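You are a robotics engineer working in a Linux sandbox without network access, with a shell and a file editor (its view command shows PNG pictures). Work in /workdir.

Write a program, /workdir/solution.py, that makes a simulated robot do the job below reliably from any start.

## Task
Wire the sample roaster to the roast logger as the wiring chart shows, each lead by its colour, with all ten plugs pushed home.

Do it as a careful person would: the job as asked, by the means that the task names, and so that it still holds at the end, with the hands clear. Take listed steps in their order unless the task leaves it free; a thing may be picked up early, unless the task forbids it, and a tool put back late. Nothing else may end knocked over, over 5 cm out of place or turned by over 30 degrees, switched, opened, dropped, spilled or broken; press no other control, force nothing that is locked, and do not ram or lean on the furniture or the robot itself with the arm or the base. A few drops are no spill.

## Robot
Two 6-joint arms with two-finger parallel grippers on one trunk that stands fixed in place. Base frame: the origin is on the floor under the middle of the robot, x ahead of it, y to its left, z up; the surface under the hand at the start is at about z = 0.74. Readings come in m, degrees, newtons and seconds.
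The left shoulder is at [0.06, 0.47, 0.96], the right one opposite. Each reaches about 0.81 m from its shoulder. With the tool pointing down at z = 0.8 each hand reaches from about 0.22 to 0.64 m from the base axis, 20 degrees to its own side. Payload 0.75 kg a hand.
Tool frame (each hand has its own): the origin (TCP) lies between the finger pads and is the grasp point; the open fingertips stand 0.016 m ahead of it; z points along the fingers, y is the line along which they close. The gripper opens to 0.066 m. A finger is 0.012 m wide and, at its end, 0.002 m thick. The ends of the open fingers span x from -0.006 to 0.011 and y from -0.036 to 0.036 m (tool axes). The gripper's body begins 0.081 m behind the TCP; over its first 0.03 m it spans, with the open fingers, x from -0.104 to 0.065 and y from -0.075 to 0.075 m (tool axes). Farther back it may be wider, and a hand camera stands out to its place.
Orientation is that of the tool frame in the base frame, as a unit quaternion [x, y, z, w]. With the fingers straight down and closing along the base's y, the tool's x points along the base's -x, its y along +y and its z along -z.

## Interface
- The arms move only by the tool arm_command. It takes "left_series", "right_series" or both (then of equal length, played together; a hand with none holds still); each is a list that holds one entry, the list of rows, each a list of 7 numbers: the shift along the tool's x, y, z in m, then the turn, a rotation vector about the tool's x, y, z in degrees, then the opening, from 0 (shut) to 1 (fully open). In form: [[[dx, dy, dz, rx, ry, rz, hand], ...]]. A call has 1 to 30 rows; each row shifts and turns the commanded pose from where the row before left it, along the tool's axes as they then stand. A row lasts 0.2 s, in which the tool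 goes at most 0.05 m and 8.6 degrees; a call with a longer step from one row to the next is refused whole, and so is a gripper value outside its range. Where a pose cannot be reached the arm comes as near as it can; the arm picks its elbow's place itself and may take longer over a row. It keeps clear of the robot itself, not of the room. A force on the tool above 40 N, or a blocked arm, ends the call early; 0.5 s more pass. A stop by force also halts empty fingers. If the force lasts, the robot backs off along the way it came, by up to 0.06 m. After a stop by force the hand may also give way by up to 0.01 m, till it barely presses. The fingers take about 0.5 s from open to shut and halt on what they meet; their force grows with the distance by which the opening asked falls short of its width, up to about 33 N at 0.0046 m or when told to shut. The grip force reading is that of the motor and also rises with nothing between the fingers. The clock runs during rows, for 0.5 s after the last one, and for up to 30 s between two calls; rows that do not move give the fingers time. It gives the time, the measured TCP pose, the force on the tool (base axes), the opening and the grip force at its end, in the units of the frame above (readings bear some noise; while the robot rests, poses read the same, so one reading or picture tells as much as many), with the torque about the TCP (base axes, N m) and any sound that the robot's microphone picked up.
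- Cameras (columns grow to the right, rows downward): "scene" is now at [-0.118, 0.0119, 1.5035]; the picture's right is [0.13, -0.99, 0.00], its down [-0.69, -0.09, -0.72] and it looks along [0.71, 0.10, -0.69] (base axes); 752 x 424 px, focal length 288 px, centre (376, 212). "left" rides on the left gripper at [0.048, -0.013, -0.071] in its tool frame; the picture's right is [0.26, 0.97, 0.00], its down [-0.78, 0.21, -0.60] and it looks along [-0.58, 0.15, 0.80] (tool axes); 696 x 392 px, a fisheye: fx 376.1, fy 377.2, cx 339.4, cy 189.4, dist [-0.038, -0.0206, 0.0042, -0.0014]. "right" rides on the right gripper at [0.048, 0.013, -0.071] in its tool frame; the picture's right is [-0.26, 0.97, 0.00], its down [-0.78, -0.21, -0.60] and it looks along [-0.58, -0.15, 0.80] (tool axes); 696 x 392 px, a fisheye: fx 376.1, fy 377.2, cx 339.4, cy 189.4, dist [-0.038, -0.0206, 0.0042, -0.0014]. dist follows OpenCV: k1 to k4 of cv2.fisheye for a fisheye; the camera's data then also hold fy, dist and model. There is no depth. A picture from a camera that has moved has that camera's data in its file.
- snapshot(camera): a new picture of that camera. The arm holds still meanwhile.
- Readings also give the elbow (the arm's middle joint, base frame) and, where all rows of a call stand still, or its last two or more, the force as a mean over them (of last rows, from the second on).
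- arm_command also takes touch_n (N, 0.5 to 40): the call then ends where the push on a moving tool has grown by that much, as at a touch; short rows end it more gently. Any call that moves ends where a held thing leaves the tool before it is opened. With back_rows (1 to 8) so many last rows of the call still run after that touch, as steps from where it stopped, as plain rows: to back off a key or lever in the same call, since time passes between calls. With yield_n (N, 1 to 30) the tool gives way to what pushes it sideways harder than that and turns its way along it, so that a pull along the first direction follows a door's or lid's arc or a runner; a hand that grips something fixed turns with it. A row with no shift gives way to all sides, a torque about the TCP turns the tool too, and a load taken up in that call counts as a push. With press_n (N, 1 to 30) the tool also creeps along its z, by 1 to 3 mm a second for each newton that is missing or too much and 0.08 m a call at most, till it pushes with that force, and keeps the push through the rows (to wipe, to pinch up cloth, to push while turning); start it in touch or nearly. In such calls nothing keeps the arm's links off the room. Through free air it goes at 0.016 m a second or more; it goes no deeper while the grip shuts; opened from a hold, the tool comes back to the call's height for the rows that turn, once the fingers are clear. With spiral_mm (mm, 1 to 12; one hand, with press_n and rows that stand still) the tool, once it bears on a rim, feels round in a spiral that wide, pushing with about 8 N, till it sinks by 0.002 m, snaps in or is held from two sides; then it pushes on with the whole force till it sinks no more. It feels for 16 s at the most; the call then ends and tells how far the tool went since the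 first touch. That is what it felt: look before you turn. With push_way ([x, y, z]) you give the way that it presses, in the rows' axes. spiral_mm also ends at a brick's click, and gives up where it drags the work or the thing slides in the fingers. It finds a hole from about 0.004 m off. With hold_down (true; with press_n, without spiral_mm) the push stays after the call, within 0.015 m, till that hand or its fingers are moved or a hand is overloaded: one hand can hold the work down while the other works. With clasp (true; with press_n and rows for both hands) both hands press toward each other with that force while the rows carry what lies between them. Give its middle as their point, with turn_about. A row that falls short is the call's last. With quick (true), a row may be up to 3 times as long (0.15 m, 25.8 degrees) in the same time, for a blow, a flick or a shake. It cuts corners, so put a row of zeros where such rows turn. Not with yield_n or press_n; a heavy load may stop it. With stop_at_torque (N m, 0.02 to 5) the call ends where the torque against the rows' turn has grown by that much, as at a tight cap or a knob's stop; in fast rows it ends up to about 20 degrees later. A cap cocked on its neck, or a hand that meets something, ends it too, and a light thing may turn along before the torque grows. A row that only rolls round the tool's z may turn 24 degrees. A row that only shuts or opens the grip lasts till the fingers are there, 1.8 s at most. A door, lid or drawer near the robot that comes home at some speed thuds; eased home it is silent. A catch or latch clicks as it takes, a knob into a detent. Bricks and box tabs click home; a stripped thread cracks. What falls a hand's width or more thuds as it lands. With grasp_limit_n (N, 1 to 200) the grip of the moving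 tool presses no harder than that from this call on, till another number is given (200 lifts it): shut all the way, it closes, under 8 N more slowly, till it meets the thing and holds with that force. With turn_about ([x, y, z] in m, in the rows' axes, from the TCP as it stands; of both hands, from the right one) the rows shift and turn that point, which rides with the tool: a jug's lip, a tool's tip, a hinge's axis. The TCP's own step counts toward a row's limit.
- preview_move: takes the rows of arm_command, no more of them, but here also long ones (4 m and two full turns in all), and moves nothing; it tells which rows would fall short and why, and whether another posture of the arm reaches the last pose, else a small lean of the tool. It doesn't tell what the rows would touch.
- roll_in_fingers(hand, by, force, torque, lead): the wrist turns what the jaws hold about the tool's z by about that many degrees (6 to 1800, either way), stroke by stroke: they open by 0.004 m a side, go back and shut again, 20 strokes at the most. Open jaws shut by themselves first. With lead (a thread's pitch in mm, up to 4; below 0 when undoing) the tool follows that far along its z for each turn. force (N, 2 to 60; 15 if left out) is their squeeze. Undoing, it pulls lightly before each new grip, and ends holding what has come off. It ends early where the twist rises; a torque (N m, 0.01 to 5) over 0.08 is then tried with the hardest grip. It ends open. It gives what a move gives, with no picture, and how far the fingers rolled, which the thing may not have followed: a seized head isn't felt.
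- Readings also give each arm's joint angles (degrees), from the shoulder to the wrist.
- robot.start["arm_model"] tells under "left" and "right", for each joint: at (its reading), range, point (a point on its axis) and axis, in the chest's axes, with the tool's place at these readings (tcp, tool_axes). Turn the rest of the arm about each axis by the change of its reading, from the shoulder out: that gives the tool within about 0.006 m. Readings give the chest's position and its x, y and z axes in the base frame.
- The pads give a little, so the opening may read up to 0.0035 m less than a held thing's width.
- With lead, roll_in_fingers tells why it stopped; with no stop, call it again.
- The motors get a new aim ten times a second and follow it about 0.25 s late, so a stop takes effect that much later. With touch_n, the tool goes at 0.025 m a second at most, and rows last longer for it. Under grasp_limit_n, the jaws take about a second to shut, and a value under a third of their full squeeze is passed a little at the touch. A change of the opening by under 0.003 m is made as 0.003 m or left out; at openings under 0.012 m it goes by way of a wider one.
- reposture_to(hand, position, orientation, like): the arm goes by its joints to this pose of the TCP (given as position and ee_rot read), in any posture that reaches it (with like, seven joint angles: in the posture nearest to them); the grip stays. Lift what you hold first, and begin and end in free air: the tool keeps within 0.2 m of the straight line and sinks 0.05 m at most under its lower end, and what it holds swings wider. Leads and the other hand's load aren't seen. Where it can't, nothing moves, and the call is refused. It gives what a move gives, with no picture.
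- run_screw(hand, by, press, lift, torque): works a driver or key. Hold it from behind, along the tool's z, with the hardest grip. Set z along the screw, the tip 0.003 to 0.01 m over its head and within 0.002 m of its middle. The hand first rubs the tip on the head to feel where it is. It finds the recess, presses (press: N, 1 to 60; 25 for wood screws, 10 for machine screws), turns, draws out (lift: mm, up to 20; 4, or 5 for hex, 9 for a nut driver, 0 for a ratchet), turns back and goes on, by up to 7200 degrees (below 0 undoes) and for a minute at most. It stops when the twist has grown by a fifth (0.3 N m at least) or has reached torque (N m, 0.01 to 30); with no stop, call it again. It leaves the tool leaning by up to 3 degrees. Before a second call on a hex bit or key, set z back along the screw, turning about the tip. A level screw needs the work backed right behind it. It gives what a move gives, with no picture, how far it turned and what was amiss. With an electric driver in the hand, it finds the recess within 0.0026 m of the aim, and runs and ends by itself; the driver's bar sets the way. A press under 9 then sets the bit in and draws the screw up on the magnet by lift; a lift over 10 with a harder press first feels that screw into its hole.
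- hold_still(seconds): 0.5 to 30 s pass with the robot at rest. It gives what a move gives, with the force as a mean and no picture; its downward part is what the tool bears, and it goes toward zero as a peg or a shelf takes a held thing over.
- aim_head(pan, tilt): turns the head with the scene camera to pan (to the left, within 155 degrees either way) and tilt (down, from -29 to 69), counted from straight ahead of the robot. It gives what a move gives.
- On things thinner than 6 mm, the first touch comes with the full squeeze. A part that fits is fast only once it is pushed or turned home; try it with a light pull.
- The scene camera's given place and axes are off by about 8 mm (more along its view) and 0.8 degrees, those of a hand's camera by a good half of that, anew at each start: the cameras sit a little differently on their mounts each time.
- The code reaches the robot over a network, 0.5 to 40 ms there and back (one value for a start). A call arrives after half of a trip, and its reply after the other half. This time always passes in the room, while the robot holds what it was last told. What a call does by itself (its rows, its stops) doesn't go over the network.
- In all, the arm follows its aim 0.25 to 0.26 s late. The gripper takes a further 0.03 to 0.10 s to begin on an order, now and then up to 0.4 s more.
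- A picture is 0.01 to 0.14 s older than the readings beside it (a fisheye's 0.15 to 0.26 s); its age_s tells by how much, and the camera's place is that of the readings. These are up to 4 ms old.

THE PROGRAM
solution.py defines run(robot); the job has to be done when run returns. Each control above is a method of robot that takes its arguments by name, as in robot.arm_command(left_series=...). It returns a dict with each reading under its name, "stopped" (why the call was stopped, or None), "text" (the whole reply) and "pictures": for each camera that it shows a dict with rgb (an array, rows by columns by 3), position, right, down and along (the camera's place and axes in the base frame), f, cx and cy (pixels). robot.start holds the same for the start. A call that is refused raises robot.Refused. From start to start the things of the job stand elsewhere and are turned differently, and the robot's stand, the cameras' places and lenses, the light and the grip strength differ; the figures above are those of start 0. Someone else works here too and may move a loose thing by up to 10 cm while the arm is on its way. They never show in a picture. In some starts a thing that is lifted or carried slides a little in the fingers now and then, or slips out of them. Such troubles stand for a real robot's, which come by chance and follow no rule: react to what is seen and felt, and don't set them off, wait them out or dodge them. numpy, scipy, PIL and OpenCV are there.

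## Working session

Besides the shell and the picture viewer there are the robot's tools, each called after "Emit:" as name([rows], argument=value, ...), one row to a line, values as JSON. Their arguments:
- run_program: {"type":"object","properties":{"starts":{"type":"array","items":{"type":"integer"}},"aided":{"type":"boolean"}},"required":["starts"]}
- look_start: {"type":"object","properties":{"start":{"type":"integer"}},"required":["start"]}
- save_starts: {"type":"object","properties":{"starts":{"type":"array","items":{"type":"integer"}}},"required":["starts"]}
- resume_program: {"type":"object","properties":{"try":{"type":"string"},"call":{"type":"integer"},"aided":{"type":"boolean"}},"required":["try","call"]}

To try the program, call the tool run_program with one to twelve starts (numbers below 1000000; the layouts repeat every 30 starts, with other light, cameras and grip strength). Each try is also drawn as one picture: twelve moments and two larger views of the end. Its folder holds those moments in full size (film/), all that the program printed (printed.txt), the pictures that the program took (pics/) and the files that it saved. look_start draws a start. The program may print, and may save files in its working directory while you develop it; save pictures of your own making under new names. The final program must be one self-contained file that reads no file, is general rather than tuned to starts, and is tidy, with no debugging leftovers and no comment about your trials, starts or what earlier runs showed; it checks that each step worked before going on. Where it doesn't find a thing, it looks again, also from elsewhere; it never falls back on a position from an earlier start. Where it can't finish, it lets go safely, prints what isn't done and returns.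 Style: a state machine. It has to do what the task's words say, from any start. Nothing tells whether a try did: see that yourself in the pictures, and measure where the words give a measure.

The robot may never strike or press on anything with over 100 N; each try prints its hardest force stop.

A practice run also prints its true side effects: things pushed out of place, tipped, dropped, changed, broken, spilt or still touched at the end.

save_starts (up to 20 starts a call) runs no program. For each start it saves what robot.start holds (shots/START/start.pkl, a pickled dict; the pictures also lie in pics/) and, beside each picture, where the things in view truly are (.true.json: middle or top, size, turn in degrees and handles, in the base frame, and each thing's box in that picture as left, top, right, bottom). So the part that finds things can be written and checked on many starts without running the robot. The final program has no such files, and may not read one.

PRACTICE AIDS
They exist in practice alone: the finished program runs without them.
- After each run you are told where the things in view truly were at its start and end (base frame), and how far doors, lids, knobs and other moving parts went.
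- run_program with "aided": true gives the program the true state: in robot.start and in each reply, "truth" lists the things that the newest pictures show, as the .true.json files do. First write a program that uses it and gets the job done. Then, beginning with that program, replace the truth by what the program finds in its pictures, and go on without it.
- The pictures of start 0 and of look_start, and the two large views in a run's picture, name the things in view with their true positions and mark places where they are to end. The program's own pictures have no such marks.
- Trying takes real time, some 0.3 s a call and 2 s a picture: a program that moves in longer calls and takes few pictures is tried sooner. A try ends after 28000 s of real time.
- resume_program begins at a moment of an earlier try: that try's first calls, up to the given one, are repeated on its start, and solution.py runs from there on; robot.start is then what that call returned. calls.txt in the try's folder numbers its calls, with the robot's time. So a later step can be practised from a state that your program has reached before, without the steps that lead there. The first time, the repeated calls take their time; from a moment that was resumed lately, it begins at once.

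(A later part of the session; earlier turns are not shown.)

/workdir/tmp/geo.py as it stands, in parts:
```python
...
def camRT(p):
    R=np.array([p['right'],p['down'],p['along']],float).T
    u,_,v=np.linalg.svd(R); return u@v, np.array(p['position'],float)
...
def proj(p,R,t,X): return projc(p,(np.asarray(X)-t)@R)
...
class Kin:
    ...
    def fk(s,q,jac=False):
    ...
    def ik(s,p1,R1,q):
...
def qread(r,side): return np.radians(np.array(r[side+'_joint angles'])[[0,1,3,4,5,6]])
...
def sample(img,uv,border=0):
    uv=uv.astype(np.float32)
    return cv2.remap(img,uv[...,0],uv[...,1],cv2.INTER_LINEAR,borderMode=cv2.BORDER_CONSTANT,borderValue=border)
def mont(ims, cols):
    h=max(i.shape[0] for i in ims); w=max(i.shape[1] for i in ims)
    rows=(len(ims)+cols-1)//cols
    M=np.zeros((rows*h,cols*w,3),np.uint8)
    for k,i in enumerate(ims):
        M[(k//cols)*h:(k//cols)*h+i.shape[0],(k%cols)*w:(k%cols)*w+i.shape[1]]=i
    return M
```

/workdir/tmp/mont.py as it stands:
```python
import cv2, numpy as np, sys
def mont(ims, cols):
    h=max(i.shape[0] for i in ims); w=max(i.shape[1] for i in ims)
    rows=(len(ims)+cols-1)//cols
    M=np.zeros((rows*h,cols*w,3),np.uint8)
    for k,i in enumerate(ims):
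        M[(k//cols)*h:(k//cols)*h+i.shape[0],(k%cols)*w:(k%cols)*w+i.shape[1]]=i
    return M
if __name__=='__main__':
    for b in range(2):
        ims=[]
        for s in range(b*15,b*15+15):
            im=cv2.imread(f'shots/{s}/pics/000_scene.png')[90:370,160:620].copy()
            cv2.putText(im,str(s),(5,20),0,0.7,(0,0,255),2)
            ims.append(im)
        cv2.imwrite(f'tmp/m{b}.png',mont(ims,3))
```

View /workdir/tmp/a.png

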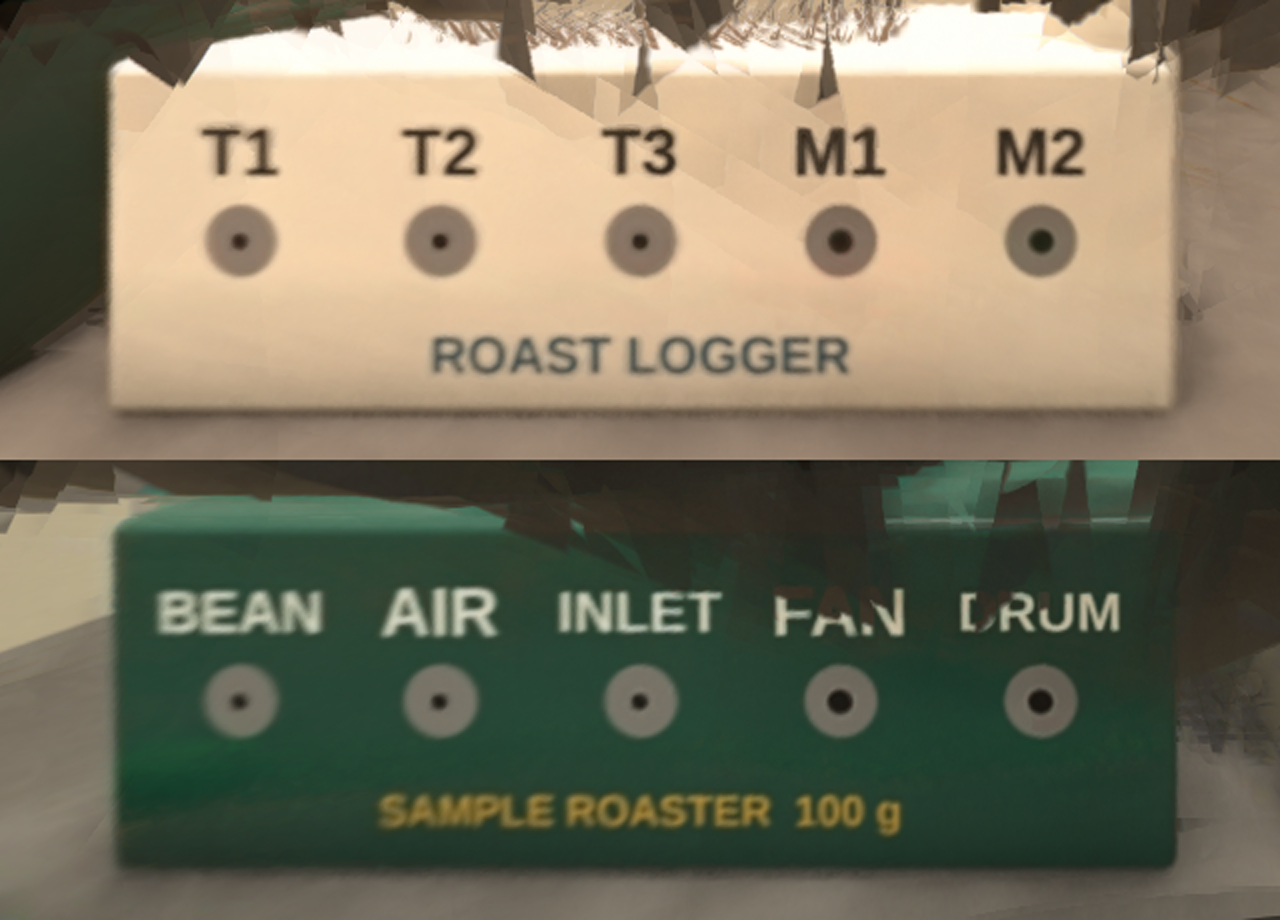

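```bash
cd /workdir && cat > tmp/an3.py <<'E'
from pan import *
D=pickle.load(open(sys.argv[1]+'/log.pkl','rb')); d=D['start']
F=pickle.load(open('an2.pkl','rb'))
for cam in ('right','left'):
    K=Kin(d['arm_model'][cam],np.array(d['chest position']))
    V=[v for v in F[cam][0] if v[0] not in (15,16)]
    obs=[]
    for v in V:
        l=D['log'][v[0]]; p=l['pic']; R,t=camRT(p); r=l['read']
        Rt=Rot.from_quat(r[cam+'_ee_rot']).as_matrix(); pt=np.array(r[cam+'_position'])
        obs.append([R,t,Rt.T@R,Rt.T@(t-pt),qread(r,cam),v[3],v[4]])
    Rm=Rot.from_matrix([o[2] for o in obs]).mean().as_matrix(); tm=np.mean([o[3] for o in obs],0)
    print(cam,'mount',tm*1000,np.std([o[3] for o in obs],0)*1000,'\n',Rm.T)
    for o in obs:
        Rt=o[0]@Rm.T; o[4]=K.ik(o[1]-Rt@tm,Rt,o[4]); o.append(Rt); o.append(o[1]-Rt@tm)
    def model(x,o,mode):
        q=o[4]+x[:6]*np.radians(1)*('q' in mode)
        p,R,J=K.fk(o[4],True)
        if 'g' in mode:
            c=p-R[:,2]*0.1; tau=np.array([np.cross(J[3:,j],c-p)[2]+J[2,j] for j in range(6)])
            q=q-x[16:22]*tau*np.radians(1)*5
        p,R=K.fk(q)
        Rc=R@Rot.from_rotvec(x[6:9],degrees=True).as_matrix()
        return Rc@Rm, p+R@(x[9:12]*1e-3)+Rc@tm
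    for mode in ('m','qm','qmg'):
        def res(x):
            E=[]
            Rp=Rot.from_euler('z',x[15],degrees=True).as_matrix(); O=np.array([0.543,0.299 if cam=='left' else -0.015,0.782])+x[12:15]*1e-3
            for o in obs:
                R,t=model(x,o,mode); Rv=Rp@o[5]; tv=O+Rp@o[6]
                e=Rot.from_matrix(Rv@R.T).as_rotvec(degrees=True)
                ee=(tv+Rv[:,2]*0.09)-(t+R[:,2]*0.09)
                E.append(np.r_[e/0.1,ee*1000/0.3])
            return np.r_[np.concatenate(E),x/np.r_[[2]*6,[3 if mode=='m' else 1]*3,[5]*3,15,15,1,3,[1]*6]]
        s=least_squares(res,np.zeros(22),loss='soft_l1'); E=s.fun[:-22].reshape(-1,6)*[.1,.1,.1,.3,.3,.3]
        print(mode,'rms',np.sqrt((E**2).mean(0)),'\n  dq',s.x[:6],'mount',s.x[6:12],'panel',s.x[12:16],'g',s.x[16:])
        if mode=='qmg': print(np.round(E,2))
E
cd tmp && time python3 an3.py ../runs/006_start0
```

```text
right mount [ 48.326  11.718 -71.601] [0.197 0.21  0.166] 
 [[-0.257  0.966 -0.   ]
 [-0.776 -0.206 -0.595]
 [-0.576 -0.153  0.803]]
m rms [0.401 0.528 0.55  0.841 1.029 0.533] 
  dq [0. 0. 0. 0. 0. 0.] mount [ 1.708 -2.482 -0.378  2.823 -1.419 -1.542] panel [-6.624 -3.889  5.845 -0.288] g [0. 0. 0. 0. 0. 0.]
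qm rms [0.101 0.141 0.143 0.311 0.27  0.575] 
  dq [ 0.399  0.457  0.152 -3.493  0.819  2.091] mount [-0.05  -0.608  0.39   6.245 -1.237 -1.288] panel [-6.287 -7.938  2.522 -0.286] g [0. 0. 0. 0. 0. 0.]
qmg rms [0.074 0.12  0.144 0.279 0.256 0.575] 
  dq [ 0.383  0.769  0.728 -3.558  0.662  2.048] mount [-0.195 -0.933  0.384  4.368 -0.57  -0.818] panel [-5.247 -7.785  0.781 -0.301] g [-0.    -0.048 -0.366  1.75   2.568 -0.   ]
[[-0.03  0.01 -0.01  0.38 -0.2   0.4 ]
 [ 0.   -0.01 -0.    0.12  0.18  0.81]
 [-0.01  0.05  0.05  0.37  0.08  0.18]
 [ 0.14 -0.19  0.42 -0.39 -0.12 -0.51]
 [ 0.03 -0.01 -0.01  0.37 -0.01  0.21]
 [ 0.03 -0.1   0.01  0.29  0.53  0.74]
 [ 0.07  0.05  0.03 -0.26 -0.61 -0.27]
 [-0.03 -0.01  0.1  -0.08  0.08 -0.11]
 [-0.12  0.09 -0.09  0.18 -0.12  0.21]
 [-0.03  0.15 -0.   -0.15  0.24 -0.31]
 [-0.02 -0.03  0.02  0.1   0.1   0.22]
 [-0.05 -0.02  0.04  0.02 -0.11 -0.17]
 [ 0.05 -0.06  0.15 -0.43  0.07 -0.49]
 [-0.13 -0.13 -0.28  0.2  -0.04 -0.45]
 [ 0.03 -0.21 -0.04 -0.44 -0.11 -1.46]
 [-0.16  0.31 -0.12 -0.11  0.37  1.02]
 [-0.02  0.08 -0.19 -0.31 -0.33 -0.1 ]]
left mount [ 48.808 -13.161 -70.837] [0.179 0.152 0.141] 
 [[ 0.255  0.967 -0.001]
 [-0.777  0.204 -0.596]
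 [-0.576  0.153  0.803]]
m rms [0.216 0.685 0.275 0.836 0.535 0.827] 
  dq [0. 0. 0. 0. 0. 0.] mount [ -2.37   -0.417   5.398 -11.513  -2.79   18.448] panel [-2.567 -3.742 -8.273  0.692] g [0. 0. 0. 0. 0. 0.]
qm rms [0.057 0.087 0.05  0.16  0.162 0.266] 
  dq [ 0.491 -0.091  0.171 -2.667  1.825 -2.364] mount [-0.29   0.175  0.416 -6.979  1.079  6.596] panel [-12.952   4.539   1.264   0.672] g [0. 0. 0. 0. 0. 0.]
qmg rms [0.052 0.089 0.053 0.141 0.14  0.253] 
  dq [ 0.483 -0.009 -0.079 -2.754  1.817 -2.341] mount [-0.24   0.15   0.413 -6.887  0.62   6.854] panel [-13.017   4.378   0.794   0.668] g [-0.    -0.037  0.209  0.484  0.351 -0.   ]
[[ 0.   -0.05 -0.02 -0.09  0.17  0.19]
 [ 0.08 -0.05  0.02  0.04  0.17 -0.11]
 [ 0.02 -0.08  0.11 -0.05 -0.03 -0.46]
 [-0.02  0.02 -0.06 -0.06  0.06 -0.  ]
 [-0.02  0.04  0.01  0.06  0.03 -0.13]
 [-0.03  0.13  0.02 -0.04 -0.11  0.09]
 [-0.   -0.03  0.03 -0.27  0.15  0.29]
 [ 0.02 -0.02  0.    0.15 -0.01  0.02]
 [-0.05  0.09 -0.03 -0.08 -0.24  0.3 ]
 [ 0.02 -0.03 -0.06 -0.02  0.14 -0.21]
 [-0.   -0.01  0.03  0.19 -0.21 -0.34]
 [-0.12  0.01 -0.1  -0.01  0.08 -0.1 ]
 [-0.04  0.18 -0.08  0.36  0.07  0.57]
 [ 0.09  0.03  0.04 -0.01 -0.21 -0.03]
 [ 0.08 -0.21  0.04 -0.08 -0.14 -0.02]]
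real	0m20.503s
user	0m20.561s
sys	0m0.104s
```

```bash
cd /workdir/tmp && python3 - <<'E'
from pan import *
for s in range(4):
    d=pickle.load(open(f'/workdir/shots/{s}/start.pkl','rb'))
    for cam in('left','right'):
        R,t=camRT(d['pictures'][cam]); Rt=Rot.from_quat(d[cam+'_ee_rot']).as_matrix()
        print(s,cam,Rt.T@(t-d[cam+'_position'])*1000, Rot.from_matrix(Rt.T@R).as_rotvec(degrees=True))
L=pickle.load(open('../runs/005_start0/log.pkl','rb'))['log']
F=[l for l in L if l['tag']=='fingers']
ims=[]
for l in (F[0],F[2],F[3],F[5],F[7],F[8]):
    im=l['pic']['rgb'][::-1,::-1,::-1][160:340,180:510]
    ims.append(cv2.resize((255*(im/255.)**0.55).astype(np.uint8),None,fx=2,fy=2,interpolation=cv2.INTER_CUBIC))
cv2.imwrite('a.png',mont(ims,2))
E
```

```text
0 left [ 48.779 -13.332 -70.424] [-31.228 -23.852  72.501]
0 right [ 48.442  11.887 -71.39 ] [-25.634 -33.231 100.919]
1 left [ 47.976 -13.963 -70.148] [-31.146 -23.983  72.442]
1 right [ 47.383  11.163 -71.512] [-25.761 -33.332 100.862]
2 left [ 49.121 -12.692 -70.345] [-31.2   -24.01   72.484]
2 right [ 49.122  12.236 -71.46 ] [-25.607 -33.439 100.816]
3 left [ 47.363 -13.186 -70.479] [-31.122 -23.999  72.413]
3 right [ 46.907  13.069 -71.475] [-25.607 -33.416 100.807]
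```

View /workdir/tmp/a.png

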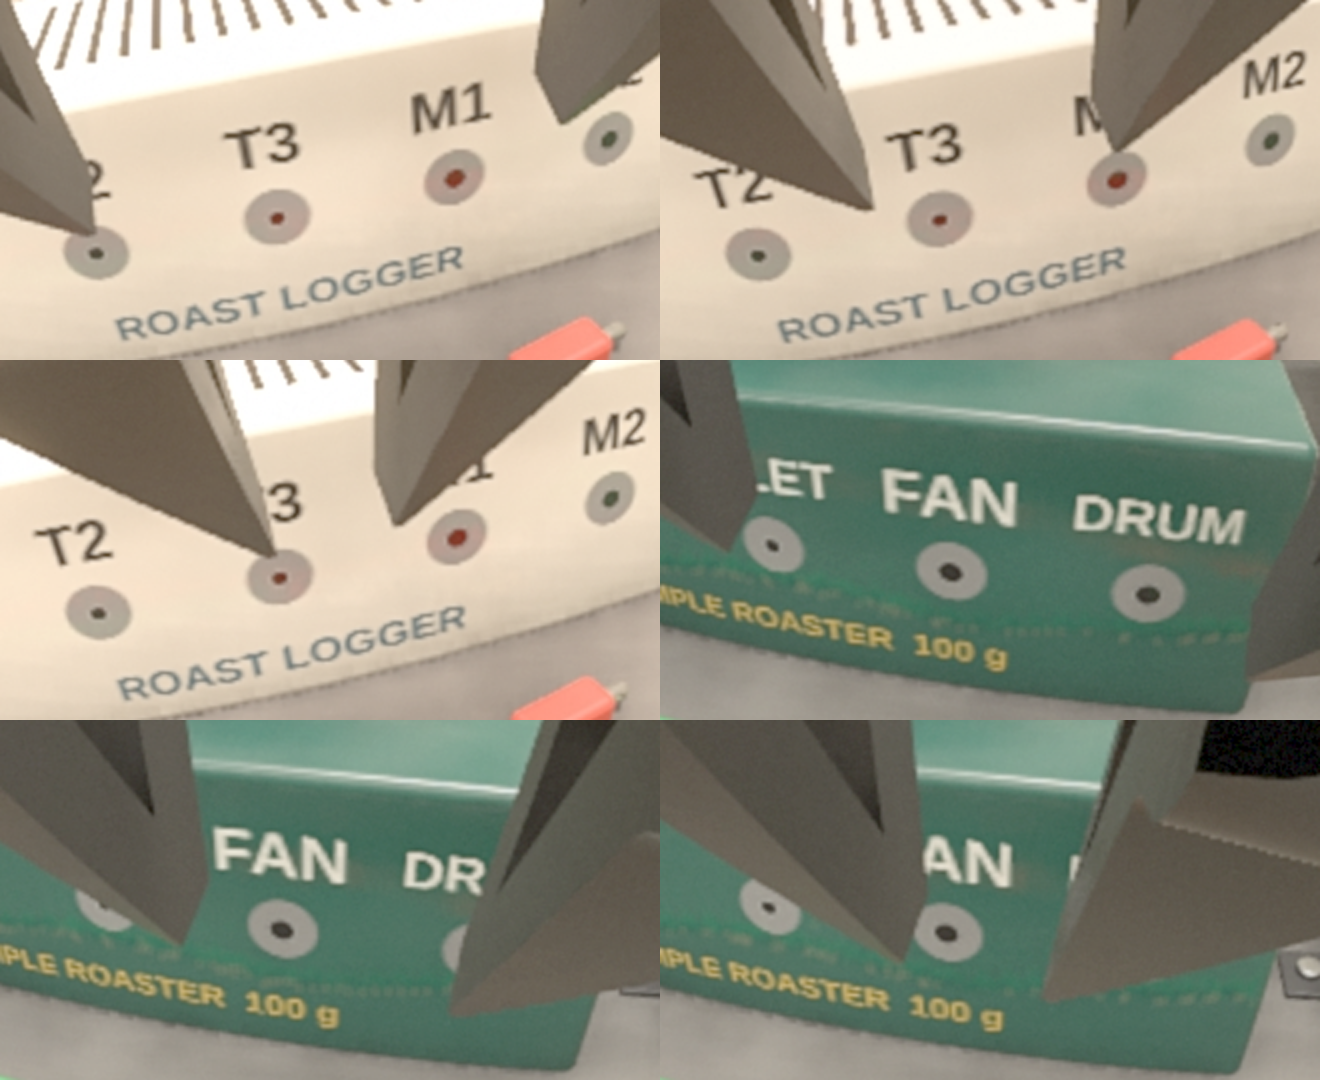

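```bash
cd /workdir/tmp && cat > an4.py <<'E'
from pan import *
L=pickle.load(open('../runs/005_start0/log.pkl','rb'))['log']
F=[l for l in L if l['tag']=='fingers']
def mountR(cam):
    s=1 if cam=='right' else -1
    R=np.array([[-0.2565*s,0.9665,0],[-0.7765,-0.206*s,-0.5957],[-0.576,-0.153*s,0.803]]).T
    u,_,v=np.linalg.svd(R); return u@v
def px(u,v): return np.array([695-((u+.5)/2-.5+180),391-((v+.5)/2-.5+160)])
# (view, finger sign, corner, u, v); flipped-picture left = +y
O=[(0,1,0,97,236),(0,-1,0,562,124),(0,-1,1,535,72),(2,1,0,212,210),(2,1,1,202,157),(2,-1,0,456,152),(2,-1,1,431,100),(3,1,0,277,196),(3,-1,0,396,166),(3,-1,1,374,112),
(5,1,0,68,192),(5,1,1,95,142),(5,-1,0,586,320),(5,-1,1,592,250),(7,1,0,183,225),(7,1,1,209,162),(7,-1,0,452,296),(8,1,0,245,242),(8,1,1,266,180),(8,-1,0,388,281)]
def res(x):
    E=[]
    for v,s,c,u,w in O:
        l=F[v]; cam=l['cam']; t=x[:3] if cam=='right' else x[3:6]; wd=l['read'][cam+'_grip_width']*1000
        X=np.array([x[6]*(1-2*c),s*(wd/2+x[7]),16])
        E.append(proj(l['pic'],mountR(cam),t,X)-px(u,w))
    return np.concatenate(E)
s=least_squares(res,np.array([48,13,-71,48,-13,-71,5,0.]),loss='soft_l1'); print(s.x,np.round(s.fun,1))
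# line model
def lines(g,w,s,ty):
    a,d,k1,k2,k3,k4=g
    A=np.array([a,s*(w/2+d),16]);B=np.array([-a,s*(w/2+d),16])
    u=np.linspace(2,24,12)[:,None]
    out=[(A+u*[k3,s*k4,-1],np.array([k3,s*k4,-1]),1)]
    if s*ty<w/2-3:
        out.append((B+u*[-k2,0,-1],np.array([-k2,0,-1]),-1)); out.append((A+np.linspace(.2,.8,5)[:,None]*(B-A),B-A,-1))
    elif s*ty>w/2+1: out.append((A+u*[k1,0,-1],np.array([k1,0,-1]),-1))
    return out
def geom(l,x,rot=None):
    cam=l['cam']; t=x[:3] if cam=='right' else x[3:6]; wd=l['read'][cam+'_grip_width']*1000
    R=mountR(cam)@Rot.from_rotvec(x[12:15] if cam=='right' else x[15:18],degrees=True).as_matrix()
    U=[];N=[]
    for s in (1,-1):
        for P,T,sg in lines(x[6:12],wd,s,13 if cam=='right' else -17):
            uv=proj(l['pic'],R,t,P); d=proj(l['pic'],R,t,P+T*1e-3)-uv; d/=np.linalg.norm(d,axis=1,keepdims=True)
            U.append(uv); N.append(np.stack([-d[:,1],d[:,0]],1)*sg*s)
    return np.concatenate(U),np.concatenate(N)
x=np.r_[s.x,0.25,0.25,0.25,0.3,np.zeros(6)]
use=[F[i] for i in (0,1,2,3,5,6,7,8)]
for rng in (16,12,8,5,3,3):
    T=[]
    for l in use:
        g=np.log(l['pic']['rgb'].astype(np.float32).max(2)+10); g=cv2.GaussianBlur(g,(0,0),0.7)
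        U,N=geom(l,x); ss=np.arange(-rng,rng+.01,0.25)
        v=sample(g,U[:,None]+ss[None,:,None]*N[:,None]); d=np.abs(v[:,8:]-v[:,:-8]); i=d.argmax(1)
        T.append((U+ss[i+4][:,None]*N,N,d.max(1)>0.15))
    f=lambda x: np.r_[np.concatenate([((geom(l,x)[0]-t[0])*t[1]).sum(1)*t[2] for l,t in zip(use,T)]),x[12:]/0.4]
    r=least_squares(f,x,loss='cauchy',f_scale=rng/4); x=r.x; print(x,np.median(np.abs(r.fun)))
ims=[]
for l in use:
    im=cv2.resize((255*(l['pic']['rgb'][...,::-1]/255.)**0.55).astype(np.uint8),None,fx=2,fy=2)
    for u,n in zip(*geom(l,x)):
        cv2.line(im,tuple((u*2+1).astype(int).tolist()),tuple((u*2+1+n*6).astype(int).tolist()),(0,0,255),1)
    ims.append(im[::-1,::-1][280:680,340:1030])
cv2.imwrite('a.png',mont([ims[i] for i in (0,3,4,7)],2))
E
python3 an4.py
```

```text
[ 52.564  10.541 -71.886  37.33  -13.429 -66.436   4.668   0.324] [ 0.9  1.7  0.5 -1.3 -0.7 -2.2 -0.4  0.7 -0.1  3.3  0.7 -0.7 -1.2  0.1  0.9  0.4  0.2 -0.8 -1.4 -0.2 -0.9 -0.1 -1.6  3.7 -0.  -0.4 -1.5 -0.6  0.3 -0.7  0.4 -0.9  0.1
  0.9  1.1 -0.6 -0.3  0.7  1.3  0.9]
[ 53.704   9.775 -74.406  39.624 -13.333 -68.524   5.383   0.74    1.548   0.077   0.23    0.375   0.312   0.304   0.436  -0.16   -0.257  -0.801] 0.5721513148680737
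[ 54.166   9.36  -73.49   38.716 -13.818 -68.513   5.223   0.624  -3.207   0.109   0.248   0.375  -0.134   0.627   0.596   0.293   0.098  -0.331] 0.46600419733540066
[ 53.527  10.17  -73.369  38.697 -15.448 -67.652   5.19    0.57  -11.806   0.12    0.218   0.415   0.      0.14    0.557  -0.32    1.023  -0.729] 0.3901416037230315
[ 53.47   10.104 -73.383  38.385 -15.627 -67.714   5.227   0.587 -19.457   0.119   0.2     0.441   0.054   0.164   0.529  -0.164   1.189  -0.828] 0.3234999362837647
[ 53.119  10.196 -73.485  38.643 -14.554 -67.802   5.189   0.541 -21.031   0.12    0.193   0.442   0.197   0.074   0.504  -0.233   0.501  -0.946] 0.25194485142336054
[ 53.313  10.184 -73.383  39.293 -15.317 -67.029   5.195   0.562 -31.955   0.12    0.198   0.437   0.09    0.104   0.525  -0.955   0.851  -1.016] 0.2455939268485797
```

View /workdir/tmp/a.png

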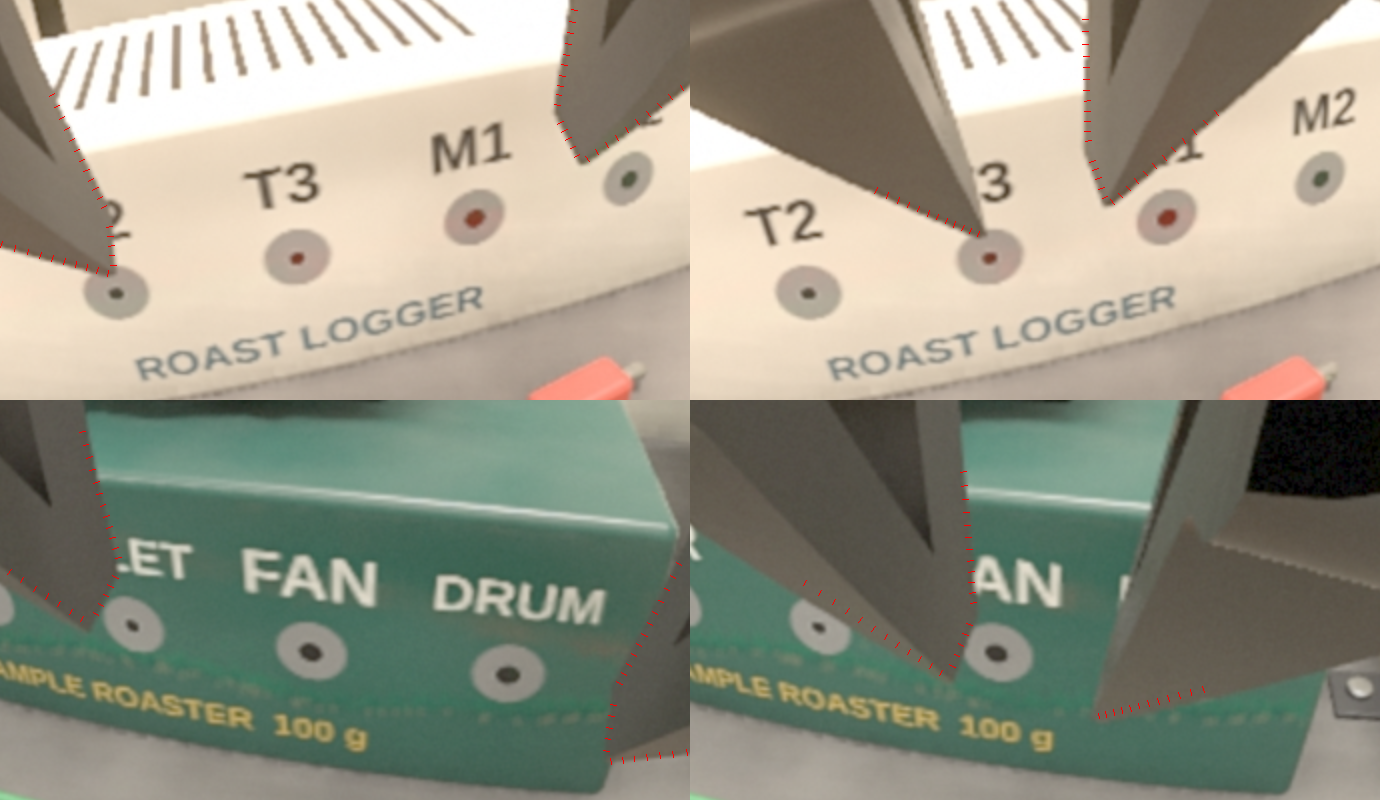

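```bash
mkdir -p /workdir/src && cd /workdir/src && cat > p1_base.py <<'E'
"""Wire the sample roaster to the roast logger as the wiring chart shows."""

import itertools
from dataclasses import dataclass, field

import cv2
import numpy as np
from scipy import ndimage
from scipy.optimize import least_squares
from scipy.spatial.transform import Rotation

MM = 1e-3
DEG = np.pi / 180
UP = np.array([0.0, 0.0, 1.0])
TABLE_Z = 0.74


# ---------------------------------------------------------------- geometry

def turn(vector):
    """Rotation matrix of a rotation vector in radians."""
    return cv2.Rodrigues(np.array(vector, float))[0]


def turn_vector(matrix):
    return Rotation.from_matrix(matrix).as_rotvec()


def unit(v):
    return v / np.maximum(np.linalg.norm(v, axis=-1, keepdims=True), 1e-12)


def orthonormal(matrix):
    u, _, vt = np.linalg.svd(matrix)
    return u @ vt


def wrap(angle):
    return (angle + np.pi) % (2 * np.pi) - np.pi


class Pose:
    """A rigid frame: axes R (columns) and origin p."""

    def __init__(self, R=None, p=(0, 0, 0)):
        self.R = np.eye(3) if R is None else R
        self.p = np.array(p, float)

    def __matmul__(self, other):
        return Pose(self.R @ other.R, self(other.p))

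    def __call__(self, points):
        return np.asarray(points) @ self.R.T + self.p

    def inv(self):
        return Pose(self.R.T, -self.R.T @ self.p)

    def shifted(self, shift):
        return Pose(self.R, self.p + shift)

    def toward(self, other, part):
        return Pose(turn(part * turn_vector(other.R @ self.R.T)) @ self.R, self.p + part * (other.p - self.p))

    def gap(self, other):
        """Distance and angle to another pose."""
        return np.linalg.norm(other.p - self.p), np.linalg.norm(turn_vector(other.R @ self.R.T))

    @property
    def yaw(self):
        return np.arctan2(self.R[1, 0], self.R[0, 0])


def level(p, yaw=0.0):
    return Pose(turn(UP * yaw), p)


def hand_axes(yaw, tilt, lean=0.0):
    """Fingers down, swung forward by tilt along the heading yaw and leant about that heading."""
    return turn(UP * yaw) @ turn([lean, 0, 0]) @ turn([0, -tilt, 0]) @ np.diag([-1.0, 1.0, -1.0])


def sample(image, pixels, outside=0.0):
    pixels = pixels.astype(np.float32)
    return cv2.remap(image, pixels[..., 0], pixels[..., 1], cv2.INTER_LINEAR,
                     borderMode=cv2.BORDER_CONSTANT, borderValue=(outside,) * 4)


class Picture:
    """A camera picture with its lens model and the camera's stated pose."""

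    def __init__(self, data):
        self.rgb = np.asarray(data["rgb"], np.float32)
        self.pose = Pose(orthonormal(np.array([data["right"], data["down"], data["along"]], float).T),
                         data["position"])
        self.focal = np.array([data["f"], data.get("fy", data["f"])])
        self.centre = np.array([data["cx"], data["cy"]])
        self.dist = data.get("dist")

    def _stretch(self, angle):
        k, a = self.dist, angle * angle
        return 1 + a * (k[0] + a * (k[1] + a * (k[2] + a * k[3])))

    def pixels(self, points):
        """Pixels of points given in the camera's frame."""
        if self.dist is None:
            return points[..., :2] / points[..., 2:] * self.focal + self.centre
        radius = np.maximum(np.linalg.norm(points[..., :2], axis=-1, keepdims=True), 1e-12)
        angle = np.arctan2(radius, points[..., 2:])
        return points[..., :2] / radius * angle * self._stretch(np.minimum(angle, 1.3)) * self.focal + self.centre

    def project(self, eye, points):
        return self.pixels((np.asarray(points) - eye.p) @ eye.R)

    def rays(self, pixels):
        flat = (np.asarray(pixels, float) - self.centre) / self.focal
        if self.dist is None:
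            return unit(np.concatenate([flat, np.ones_like(flat[..., :1])], -1))
        angle = radius = np.linalg.norm(flat, axis=-1, keepdims=True)
        for _ in range(8):
            angle = radius / self._stretch(np.minimum(angle, 1.3))
        return np.concatenate([unit(flat) * np.sin(angle), np.cos(angle)], -1)

    def on_level(self, eye, pixels, height):
        rays = self.rays(pixels) @ eye.R.T
        return eye.p + rays * (height - eye.p[2]) / rays[..., 2:]

    def holds(self, pixels, margin=2):
        size = np.array(self.rgb.shape[1::-1])
        return np.all((pixels > margin) & (pixels < size - 1 - margin), axis=-1)


E
cat > p2_arm.py <<'E'
# ---------------------------------------------------------------- arms

JOINTS = [0, 1, 3, 4, 5, 6]
DEAD_BAND = np.array([0.15, 0.85, 0.45, 0.25, 0.28, 0.22]) * DEG
FULL_OPENING = 0.066


class Trouble(Exception):
    """A step did not come off."""


class Chain:
    """Kinematics of one arm, as its motors read it."""

    def __init__(self, model, chest):
        self.at = np.radians(model["at"])[JOINTS]
        self.limits = np.radians(model["range"])[JOINTS]
        self.points = chest(np.array(model["point"])[JOINTS])
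        self.axes = unit(np.array(model["axis"])[JOINTS]) @ chest.R.T
        self.tcp = chest @ Pose(orthonormal(np.array(model["tool_axes"]).T), model["tcp"])

    def _links(self, q):
        R, p, axes, points = np.eye(3), np.zeros(3), [], []
        for axis, point, angle in zip(self.axes, self.points, q - self.at):
            axes.append(R @ axis)
            points.append(R @ point + p)
            R = R @ turn(axis * angle)
            p = points[-1] - R @ point
        return Pose(R, p) @ self.tcp, np.array(axes), np.array(points)

    def forward(self, q):
        return self._links(q)[0]

    def jacobian(self, q):
        pose, axes, points = self._links(q)
        return pose, np.vstack([np.cross(axes, pose.p - points).T, axes.T])

    def inverse(self, goal, q):
        """Joint angles near q for a pose, or None."""
        for _ in range(30):
            pose, J = self.jacobian(q)
            error = np.r_[goal.p - pose.p, turn_vector(goal.R @ pose.R.T)]
            if np.abs(error).max() < 2e-5:
                return q
            step = np.linalg.solve(J.T @ J + 1e-6 * np.eye(6), J.T @ error)
            q = q + step * min(1, 0.4 / np.abs(step).max())
        return None


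class Arm:
    """Moves the true fingers: corrects the joints' zero errors and takes up their friction."""

    def __init__(self, robot, side):
        self.robot, self.side = robot, side
        self.sign = 1 if side == "left" else -1
        start = robot.start
        self.chain = Chain(start["arm_model"][side], Pose(np.array(start["chest axes"]).T, start["chest position"]))
        self.opening = FULL_OPENING
        self.read(start)
        self.aim = self.q.copy()
        self.slack = np.zeros(6)
        self.zero = np.zeros(6)
        self.stated_mount = self.chain.forward(self.q).inv() @ Picture(start["pictures"][side]).pose
        self.mount = self.stated_mount
        self.eye_in_hand = self.stated_mount

    def read(self, reply):
        self.reply = reply
        rough = np.radians(reply[self.side + "_joint angles"])[JOINTS]
        pose = Pose(Rotation.from_quat(reply[self.side + "_ee_rot"]).as_matrix(), reply[self.side + "_position"])
        fine = self.chain.inverse(pose, rough)
        self.q = fine if fine is not None and np.abs(fine - rough).max() < DEG else rough
        self.width = reply[self.side + "_grip_width"]
        self.force = np.array(reply[self.side + "_wrist_force"])

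    def eye(self, q=None):
        return self.chain.forward((self.q if q is None else q) + self.zero) @ self.mount

    def hand(self, q=None):
        return self.eye(q) @ self.eye_in_hand.inv()

    def solve(self, hand, near=None, margin=2.5 * DEG):
        """Motor angles that put the fingers at a pose, or None."""
        near = self.q if near is None else near
        q = self.chain.inverse(hand @ self.eye_in_hand @ self.mount.inv(), near + self.zero)
        if q is None:
            return None
        q = q - self.zero
        inside = np.all((q > self.chain.limits[:, 0] + margin) & (q < self.chain.limits[:, 1] - margin))
        return q if inside else None

    def plan(self, poses, start=None, step=0.03, swing=7 * DEG):
        """Joint path along straight lines through the poses, or None."""
        q = self.q if start is None else start
        here, path = self.hand(q), []
        for goal in poses:
            distance, angle = here.gap(goal)
            count = int(max(1, np.ceil(distance / step), np.ceil(angle / swing)))
            for k in range(1, count + 1):
                nxt = self.solve(here.toward(goal, k / count), q, margin=2 * DEG)
                if nxt is None or np.abs(nxt - q).max() > 35 * DEG:
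                    return None
                q = nxt
                path.append(q)
            here = goal
        return path

    def _rows(self, aims):
        rows, here = [], self.chain.forward(self.aim)
        for aim in aims:
            goal = self.chain.forward(aim)
            distance, angle = here.gap(goal)
            count = int(max(1, np.ceil(distance / 0.048), np.ceil(angle / (8.4 * DEG))))
            for nxt in [here.toward(goal, k / count) for k in range(1, count + 1)]:
                step = here.inv() @ nxt
                rows.append([*step.p, *turn_vector(step.R) / DEG])
                here = nxt
        return rows

    def send(self, rows, **options):
        grip = self.opening / FULL_OPENING
        rows = [[float(v) for v in row] + [grip] for row in rows]
        for k in range(0, len(rows), 30):
            self.read(self.robot.arm_command(**{self.side + "_series": [rows[k:k + 30]]}, **options))
            if self.reply["stopped"]:
                break
        return self.reply["stopped"]

    def command(self, aims, rest=1, **options):
        """Give the motors these aims in turn; returns why the call was stopped, if it was."""
        before, lead = self.q, self.aim - self.slack
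        stopped = self.send(self._rows(aims) + [np.zeros(6)] * rest, **options)
        self.aim = aims[-1]
        self.slack = np.clip(self.aim - lead - (self.q - before), -DEAD_BAND, DEAD_BAND)
        if stopped or "short by" in self.reply["text"]:
            self.resync()
        return stopped

    def resync(self):
        self.aim, self.slack = self.q.copy(), np.zeros(6)

    def follow(self, path, **options):
        """Run along a joint path, leading each joint by its friction."""
        bias, slack, last, aims = self.aim - self.slack - self.q, self.slack, self.q, []
        for q in path:
            moves = np.abs(q - last) > 0.07 * DEG
            slack = np.where(moves, np.sign(q - last) * DEAD_BAND, slack)
            last = np.where(moves, q, last)
            aims.append(last + slack + bias)
        return self.command(aims, **options)

    def go(self, *poses, step=0.03, rest=1):
        path = self.plan(poses, step=step)
        if path is None:
            raise Trouble(f"the {self.side} arm has no way there")
        stopped = self.follow(path, rest=rest)
        if stopped:
            raise Trouble(f"the {self.side} arm was stopped: {stopped}")

    def settle(self, pose, within=0.7 * MM, tries=5):
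        """Small corrections until the fingers are at the pose; returns the distance left."""
        for _ in range(tries):
            distance, angle = self.hand().gap(pose)
            if distance < within and angle < DEG:
                break
            self.go(pose, step=0.01, rest=0)
        return self.hand().gap(pose)[0]

    def set_opening(self, opening, rest=4):
        self.opening = opening
        return self.send([np.zeros(6)] * rest)

    def look(self):
        return Picture(self.robot.snapshot(camera=self.side)["pictures"][self.side])


E
cat > ../tmp/dev.py <<'E'
import pickle
LOG=[]
class Spy:
    def __init__(s, robot):
        s.r=robot; s.start=robot.start; s.Refused=robot.Refused; s.last=robot.start; s.n=0; s.truth=robot.start.get('truth')
    def __getattr__(s, name):
        f=getattr(s.r,name)
        def g(**k):
            r=f(**k); s.n+=1
            if r.get('truth'): s.truth=r['truth']
            if 'time' in r: s.last=r
            if name=='snapshot':
                LOG.append(dict(n=s.n,cam=k['camera'],pic=r['pictures'][k['camera']],truth=r.get('truth'),read={a:b for a,b in s.last.items() if a not in('pictures','truth')}))
            return r
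        return g
def dump(robot): pickle.dump(dict(log=LOG,start=robot.start),open('log.pkl','wb'))
np.set_printoptions(suppress=True, linewidth=170, precision=2)
E
cat > ../tmp/e1.py <<'E'
def cal0(a):
    if a.side=='right':
        a.zero=np.array([0.399,0.457,0.152,-3.493,0.819,2.091])*DEG; r=[-0.05,-0.608,0.39]; t=[6.245,-1.237,-1.288]; f=[53.3,10.2,-73.4]
    else:
        a.zero=np.array([0.491,-0.091,0.171,-2.667,1.825,-2.364])*DEG; r=[-0.29,0.175,0.416]; t=[-6.979,1.079,6.596]; f=[38.5,-14,-67]
    a.mount=Pose(turn(np.array(r)*DEG),np.array(t)*MM)@a.stated_mount
    a.eye_in_hand=Pose(a.mount.R,np.array(f)*MM)
def show(a,goal,tag=''):
    h=a.hand(); print(tag,'n',a.robot.n,'t',a.reply['time'],'err',(h.p-goal.p)*1000,turn_vector(h.R@goal.R.T)/DEG,'F',a.force,'w',a.width,'aim-q',(a.aim-a.q)/DEG,a.reply['stopped'])
def run(robot):
    robot=Spy(robot)
    L,R=Arm(robot,'left'),Arm(robot,'right'); cal0(L); cal0(R)
    L.go(Pose(hand_axes(0,0),[0.25,0.5,1.0]))
    a=R
    pl=level([0.326,-0.063,0.747],(-90-4)*DEG)
    grip=pl@Pose(hand_axes(0,30*DEG),[-0.008,0,0.0115])
    a.opening=0.04
    for h in (0.08,0.04,0.02,0.0):
        g=grip.shifted(UP*h)
        a.go(g,step=0.02 if h>0.05 else 0.006); show(a,g,h)
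        for k in range(3):
            if a.settle(g,tries=1)<0.0007: break
            show(a,g,'  ')
        show(a,g,'end'); a.look()
    a.set_opening(0,6); show(a,grip,'grip'); print(a.reply['text']); a.look()
    a.go(grip.shifted(UP*0.05),step=0.01); a.look(); print([t for t in robot.truth if 'yellow plug' in t['name']])
    sock=level([0.543-0.0063,-0.015-0.0079+0.05,0.7825],-0.29*DEG)
    g=sock@Pose(hand_axes(0,32*DEG),[-0.08,0,0.035])
    a.go(g); show(a,g); a.look(); print(a.q/DEG,[t for t in robot.truth if 'yellow plug' in t['name']], a.hand().p)
    robot.snapshot(camera='scene')
    dump(robot)
E
cd /workdir; cat src/p1_base.py src/p2_arm.py tmp/dev.py tmp/e1.py > solution.py
```

```text
(no output)
```

Emit:
run_program(starts=[0], aided=true)

```text
start 0: the program ran to its end; ended at 26 s after 26 calls; force stops 0; side effects: yellow lead b is still touched; picture: runs/007_start0/film.png
truly, at the start (base frame, m): yellow lead middle [0.346, 0.24, 0.743]; yellow plug middle [0.366, 0.542, 0.747], turned -4.0 degrees; yellow plug middle [0.326, -0.063, 0.747], turned -4.0 degrees; green lead middle [0.491, 0.148, 0.743]; green plug middle [0.513, 0.45, 0.747], turned -4.0 degrees; green plug middle [0.471, -0.154, 0.747], turned 1.0 degrees; white lead middle [0.294, 0.078, 0.743]; white plug middle [0.288, 0.377, 0.747], turned -3.0 degrees; white plug middle [0.301, -0.221, 0.747], turned -1.0 degrees; blue lead middle [0.289, 0.075, 0.744]; blue plug middle [0.33, 0.371, 0.747], turned -8.0 degrees; blue plug middle [0.246, -0.221, 0.747], turned -7.0 degrees; red lead middle [0.451, 0.22, 0.743]; red plug middle [0.413, 0.519, 0.747], turned 7.0 degrees; red plug middle [0.492, -0.078, 0.747], turned 11.0 degrees
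truly, at the end (base frame, m): yellow lead middle [0.361, 0.24, 0.753]; yellow plug middle [0.366, 0.536, 0.747], turned -4.0 degrees; yellow plug middle [0.477, 0.032, 0.804], turned 91.0 degrees; green lead middle [0.491, 0.148, 0.743]; green plug middle [0.513, 0.45, 0.747], turned -4.0 degrees; green plug middle [0.471, -0.154, 0.747], turned 1.0 degrees; white lead middle [0.297, 0.079, 0.743]; white plug middle [0.288, 0.379, 0.747], turned -5.0 degrees; white plug middle [0.3, -0.22, 0.747], turned -3.0 degrees; blue lead middle [0.289, 0.075, 0.744]; blue plug middle [0.33, 0.371, 0.747], turned -8.0 degrees; blue plug middle [0.246, -0.221, 0.747], turned -7.0 degrees; red lead middle [0.451, 0.22, 0.743]; red plug middle [0.413, 0.519, 0.747], turned 7.0 degrees; red plug middle [0.492, -0.078, 0.747], turned 11.0 degrees
.6   0.29 -0.41  0.19] None
0.0 n 15 t 16.5 err [0.67 2.12 3.37] [ 0.89 -0.27 -0.14] F [ -7.3 -14.9   3.9] w 0.04 aim-q [-0.05  0.48  0.05  0.01 -0.05  0.06] None
   n 16 t 17.2 err [ 0.83  0.52 -0.45] [ 0.07 -0.02  0.12] F [ -9.6 -16.    2.8] w 0.04 aim-q [-0.05  0.26  0.43 -0.14 -0.11 -0.03] None
   n 17 t 17.9 err [ 0.53 -1.68 -0.01] [-0.44  0.1  -0.08] F [ 3.1  6.3 -4. ] w 0.04 aim-q [ 0.02 -1.36  1.08 -0.07 -0.47  0.31] None
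   n 18 t 18.6 err [-0.37 -0.43 -2.28] [-0.1   0.23 -0.19] F [11.5 20.4 -6.4] w 0.04 aim-q [ 0.28 -1.71  1.29  0.1  -0.68  0.19] None
end n 18 t 18.6 err [-0.37 -0.43 -2.28] [-0.1   0.23 -0.19] F [11.5 20.4 -6.4] w 0.04 aim-q [ 0.28 -1.71  1.29  0.1  -0.68  0.19] None
grip n 20 t 20.6 err [-0.34  1.52  2.5 ] [ 0.39 -0.12 -0.2 ] F [ 7.8 14.6 -2.9] w 0.0129 aim-q [ 0.17 -1.04  1.06  0.11 -0.55  0.02] None
time: 20.6
left_position: [0.2572, 0.4894, 1.0036]
left_ee_rot: [-0.031, 0.999, -0.027, 0.024]
left_wrist_force: [2.1, -0.4, -0.1]
left_mean force: [2.98, 0.05, 0.58]
left_wrist_torque: [0.04, 0.1, -0.01]
left_grip_width: 0.066
left_grip_force: 0.0
left_joint angles: [-9.1, -31.8, 0.0, 130.1, 3.5, 79.3, -6.2]
left_elbow: [-0.0461, 0.4531, 1.2458]
right_position: [0.3199, -0.0472, 0.7643]
right_ee_rot: [0.704, 0.67, -0.189, 0.138]
right_wrist_force: [7.8, 14.6, -2.9]
right_mean force: [8.54, 15.34, -3.57]
right_wrist_torque: [-0.27, 0.05, 0.01]
right_grip_width: 0.0129
right_grip_force: 33.4
right_joint angles: [61.7, 64.5, 0.0, 43.6, -8.2, 97.6, 155.2]
right_elbow: [0.201, -0.2091, 1.035]
right joints allow a turn about the tool's z of: [20.0, -330.0]
chest position: [0.0, 0.0003, 0.96]
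chest axes: [[1.0, 0.0, 0.0], [0.0, 1.0, 0.0], [0.0, 0.0, 1.0]]
head pan, tilt: [7.6, 43.9]
[{'name': 'yellow plug', 'centre': [0.366, 0.529, 0.747], 'size': [0.014, 0.014, 0.052], 'yaw': -5.0, 'tilt': 90, 'foot_top_z': [0.74, 0.754]}, {'name': 'yellow plug', 'centre': [0.325, -0.07, 0.792], 'size': [0.014, 0.014, 0.052], 'yaw': -2.0, 'tilt': 91, 'foot_top_z': [0.785, 0.8]}]
 n 24 t 25.9 err [-0.82 -2.11 -3.68] [-0.29  0.27 -0.15] F [12.1 21.1 -4.9] w 0.0129 aim-q [-0.08 -1.76  0.44  0.31 -0.39 -0.51] None
[ 59.11  57.93  47.07 -27.87  60.59  69.87] [{'name': 'yellow plug', 'centre': [0.366, 0.536, 0.747], 'size': [0.014, 0.014, 0.052], 'yaw': -4.0, 'tilt': 90, 'foot_top_z': [0.74, 0.754]}, {'name': 'yellow plug', 'centre': [0.477, 0.032, 0.804], 'size': [0.014, 0.014, 0.052], 'yaw': 91.0, 'tilt': 93, 'foot_top_z': [0.795, 0.812]}] [0.46 0.03 0.81]
```

```bash
cd /workdir && head -13 runs/007_start0/printed.txt | cut -c1-170; python3 - <<'E'
import sys,pickle; sys.path.insert(0,'tmp')
from mont import *
L=pickle.load(open('runs/007_start0/log.pkl','rb'))['log']
ims=[l['pic']['rgb'][::-1,::-1,::-1] for l in L if l['cam']!='scene']
cv2.imwrite('tmp/a.png',mont([ims[i] for i in (0,1,3,4,5,6)],2))
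E
```

```text
0.08 n 2 t 6.1 err [-0.52 -0.69 -1.29] [-0.15 -0.1  -0.29] F [ -7.5 -13.2   0.8] w 0.04 aim-q [-0.17  0.89 -0.82  0.24  0.46 -0.17] None
end n 3 t 6.8 err [ 0.06 -0.08  0.09] [ 0.03 -0.13 -0.38] F [ -8.5 -16.6   1.8] w 0.04 aim-q [-0.11  0.87 -0.83  0.17  0.46 -0.6 ] None
0.04 n 5 t 9.0 err [ 0.77 -0.54 -2.46] [0.02 0.32 0.05] F [0.7 0.3 3.2] w 0.04 aim-q [0.02 0.58 0.19 0.09 0.01 0.12] None
   n 6 t 9.7 err [-0.31 -2.91 -2.56] [-0.8   0.32  0.06] F [-1.5 -2.5 -2.8] w 0.04 aim-q [ 0.2  -1.13  0.04 -0.09  0.1   0.31] None
   n 7 t 10.4 err [1.49 2.82 0.05] [ 0.45 -0.3   0.02] F [ 1.8  2.3 -4.8] w 0.04 aim-q [ 0.19 -1.56  0.34  0.3  -0.17  0.31] None
   n 8 t 11.2 err [0.72 2.11 1.03] [ 0.61 -0.3   0.04] F [ 6.  10.3 -5.4] w 0.04 aim-q [ 0.17 -1.41  0.45  0.21  0.24  0.23] None
end n 8 t 11.2 err [0.72 2.11 1.03] [ 0.61 -0.3   0.04] F [ 6.  10.3 -5.4] w 0.04 aim-q [ 0.17 -1.41  0.45  0.21  0.24  0.23] None
0.02 n 10 t 12.8 err [-0.17  1.97  0.04] [ 0.06 -0.11 -0.16] F [ -8.2 -14.4   2.5] w 0.04 aim-q [ 0.1  -0.33  1.44  0.12 -0.63  0.12] None
   n 11 t 13.5 err [-0.38 -1.79 -3.44] [-0.37  0.31 -0.23] F [11.1 19.9 -6.5] w 0.04 aim-q [ 0.02 -1.95  1.39  0.02 -0.69 -0.2 ] None
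   n 12 t 14.2 err [ 0.24 -1.13 -0.19] [-0.28 -0.02  0.1 ] F [ 9.9 18.1 -5.6] w 0.04 aim-q [ 0.22 -1.94  1.3  -0.01 -0.71 -0.05] None
   n 13 t 14.9 err [0.66 2.69 3.62] [ 0.72 -0.38  0.09] F [-0.3 -0.8 -4.6] w 0.04 aim-q [ 0.13 -1.5   0.6   0.29 -0.41  0.19] None
end n 13 t 14.9 err [0.66 2.69 3.62] [ 0.72 -0.38  0.09] F [-0.3 -0.8 -4.6] w 0.04 aim-q [ 0.13 -1.5   0.6   0.29 -0.41  0.19] None
0.0 n 15 t 16.5 err [0.67 2.12 3.37] [ 0.89 -0.27 -0.14] F [ -7.3 -14.9   3.9] w 0.04 aim-q [-0.05  0.48  0.05  0.01 -0.05  0.06] None
```

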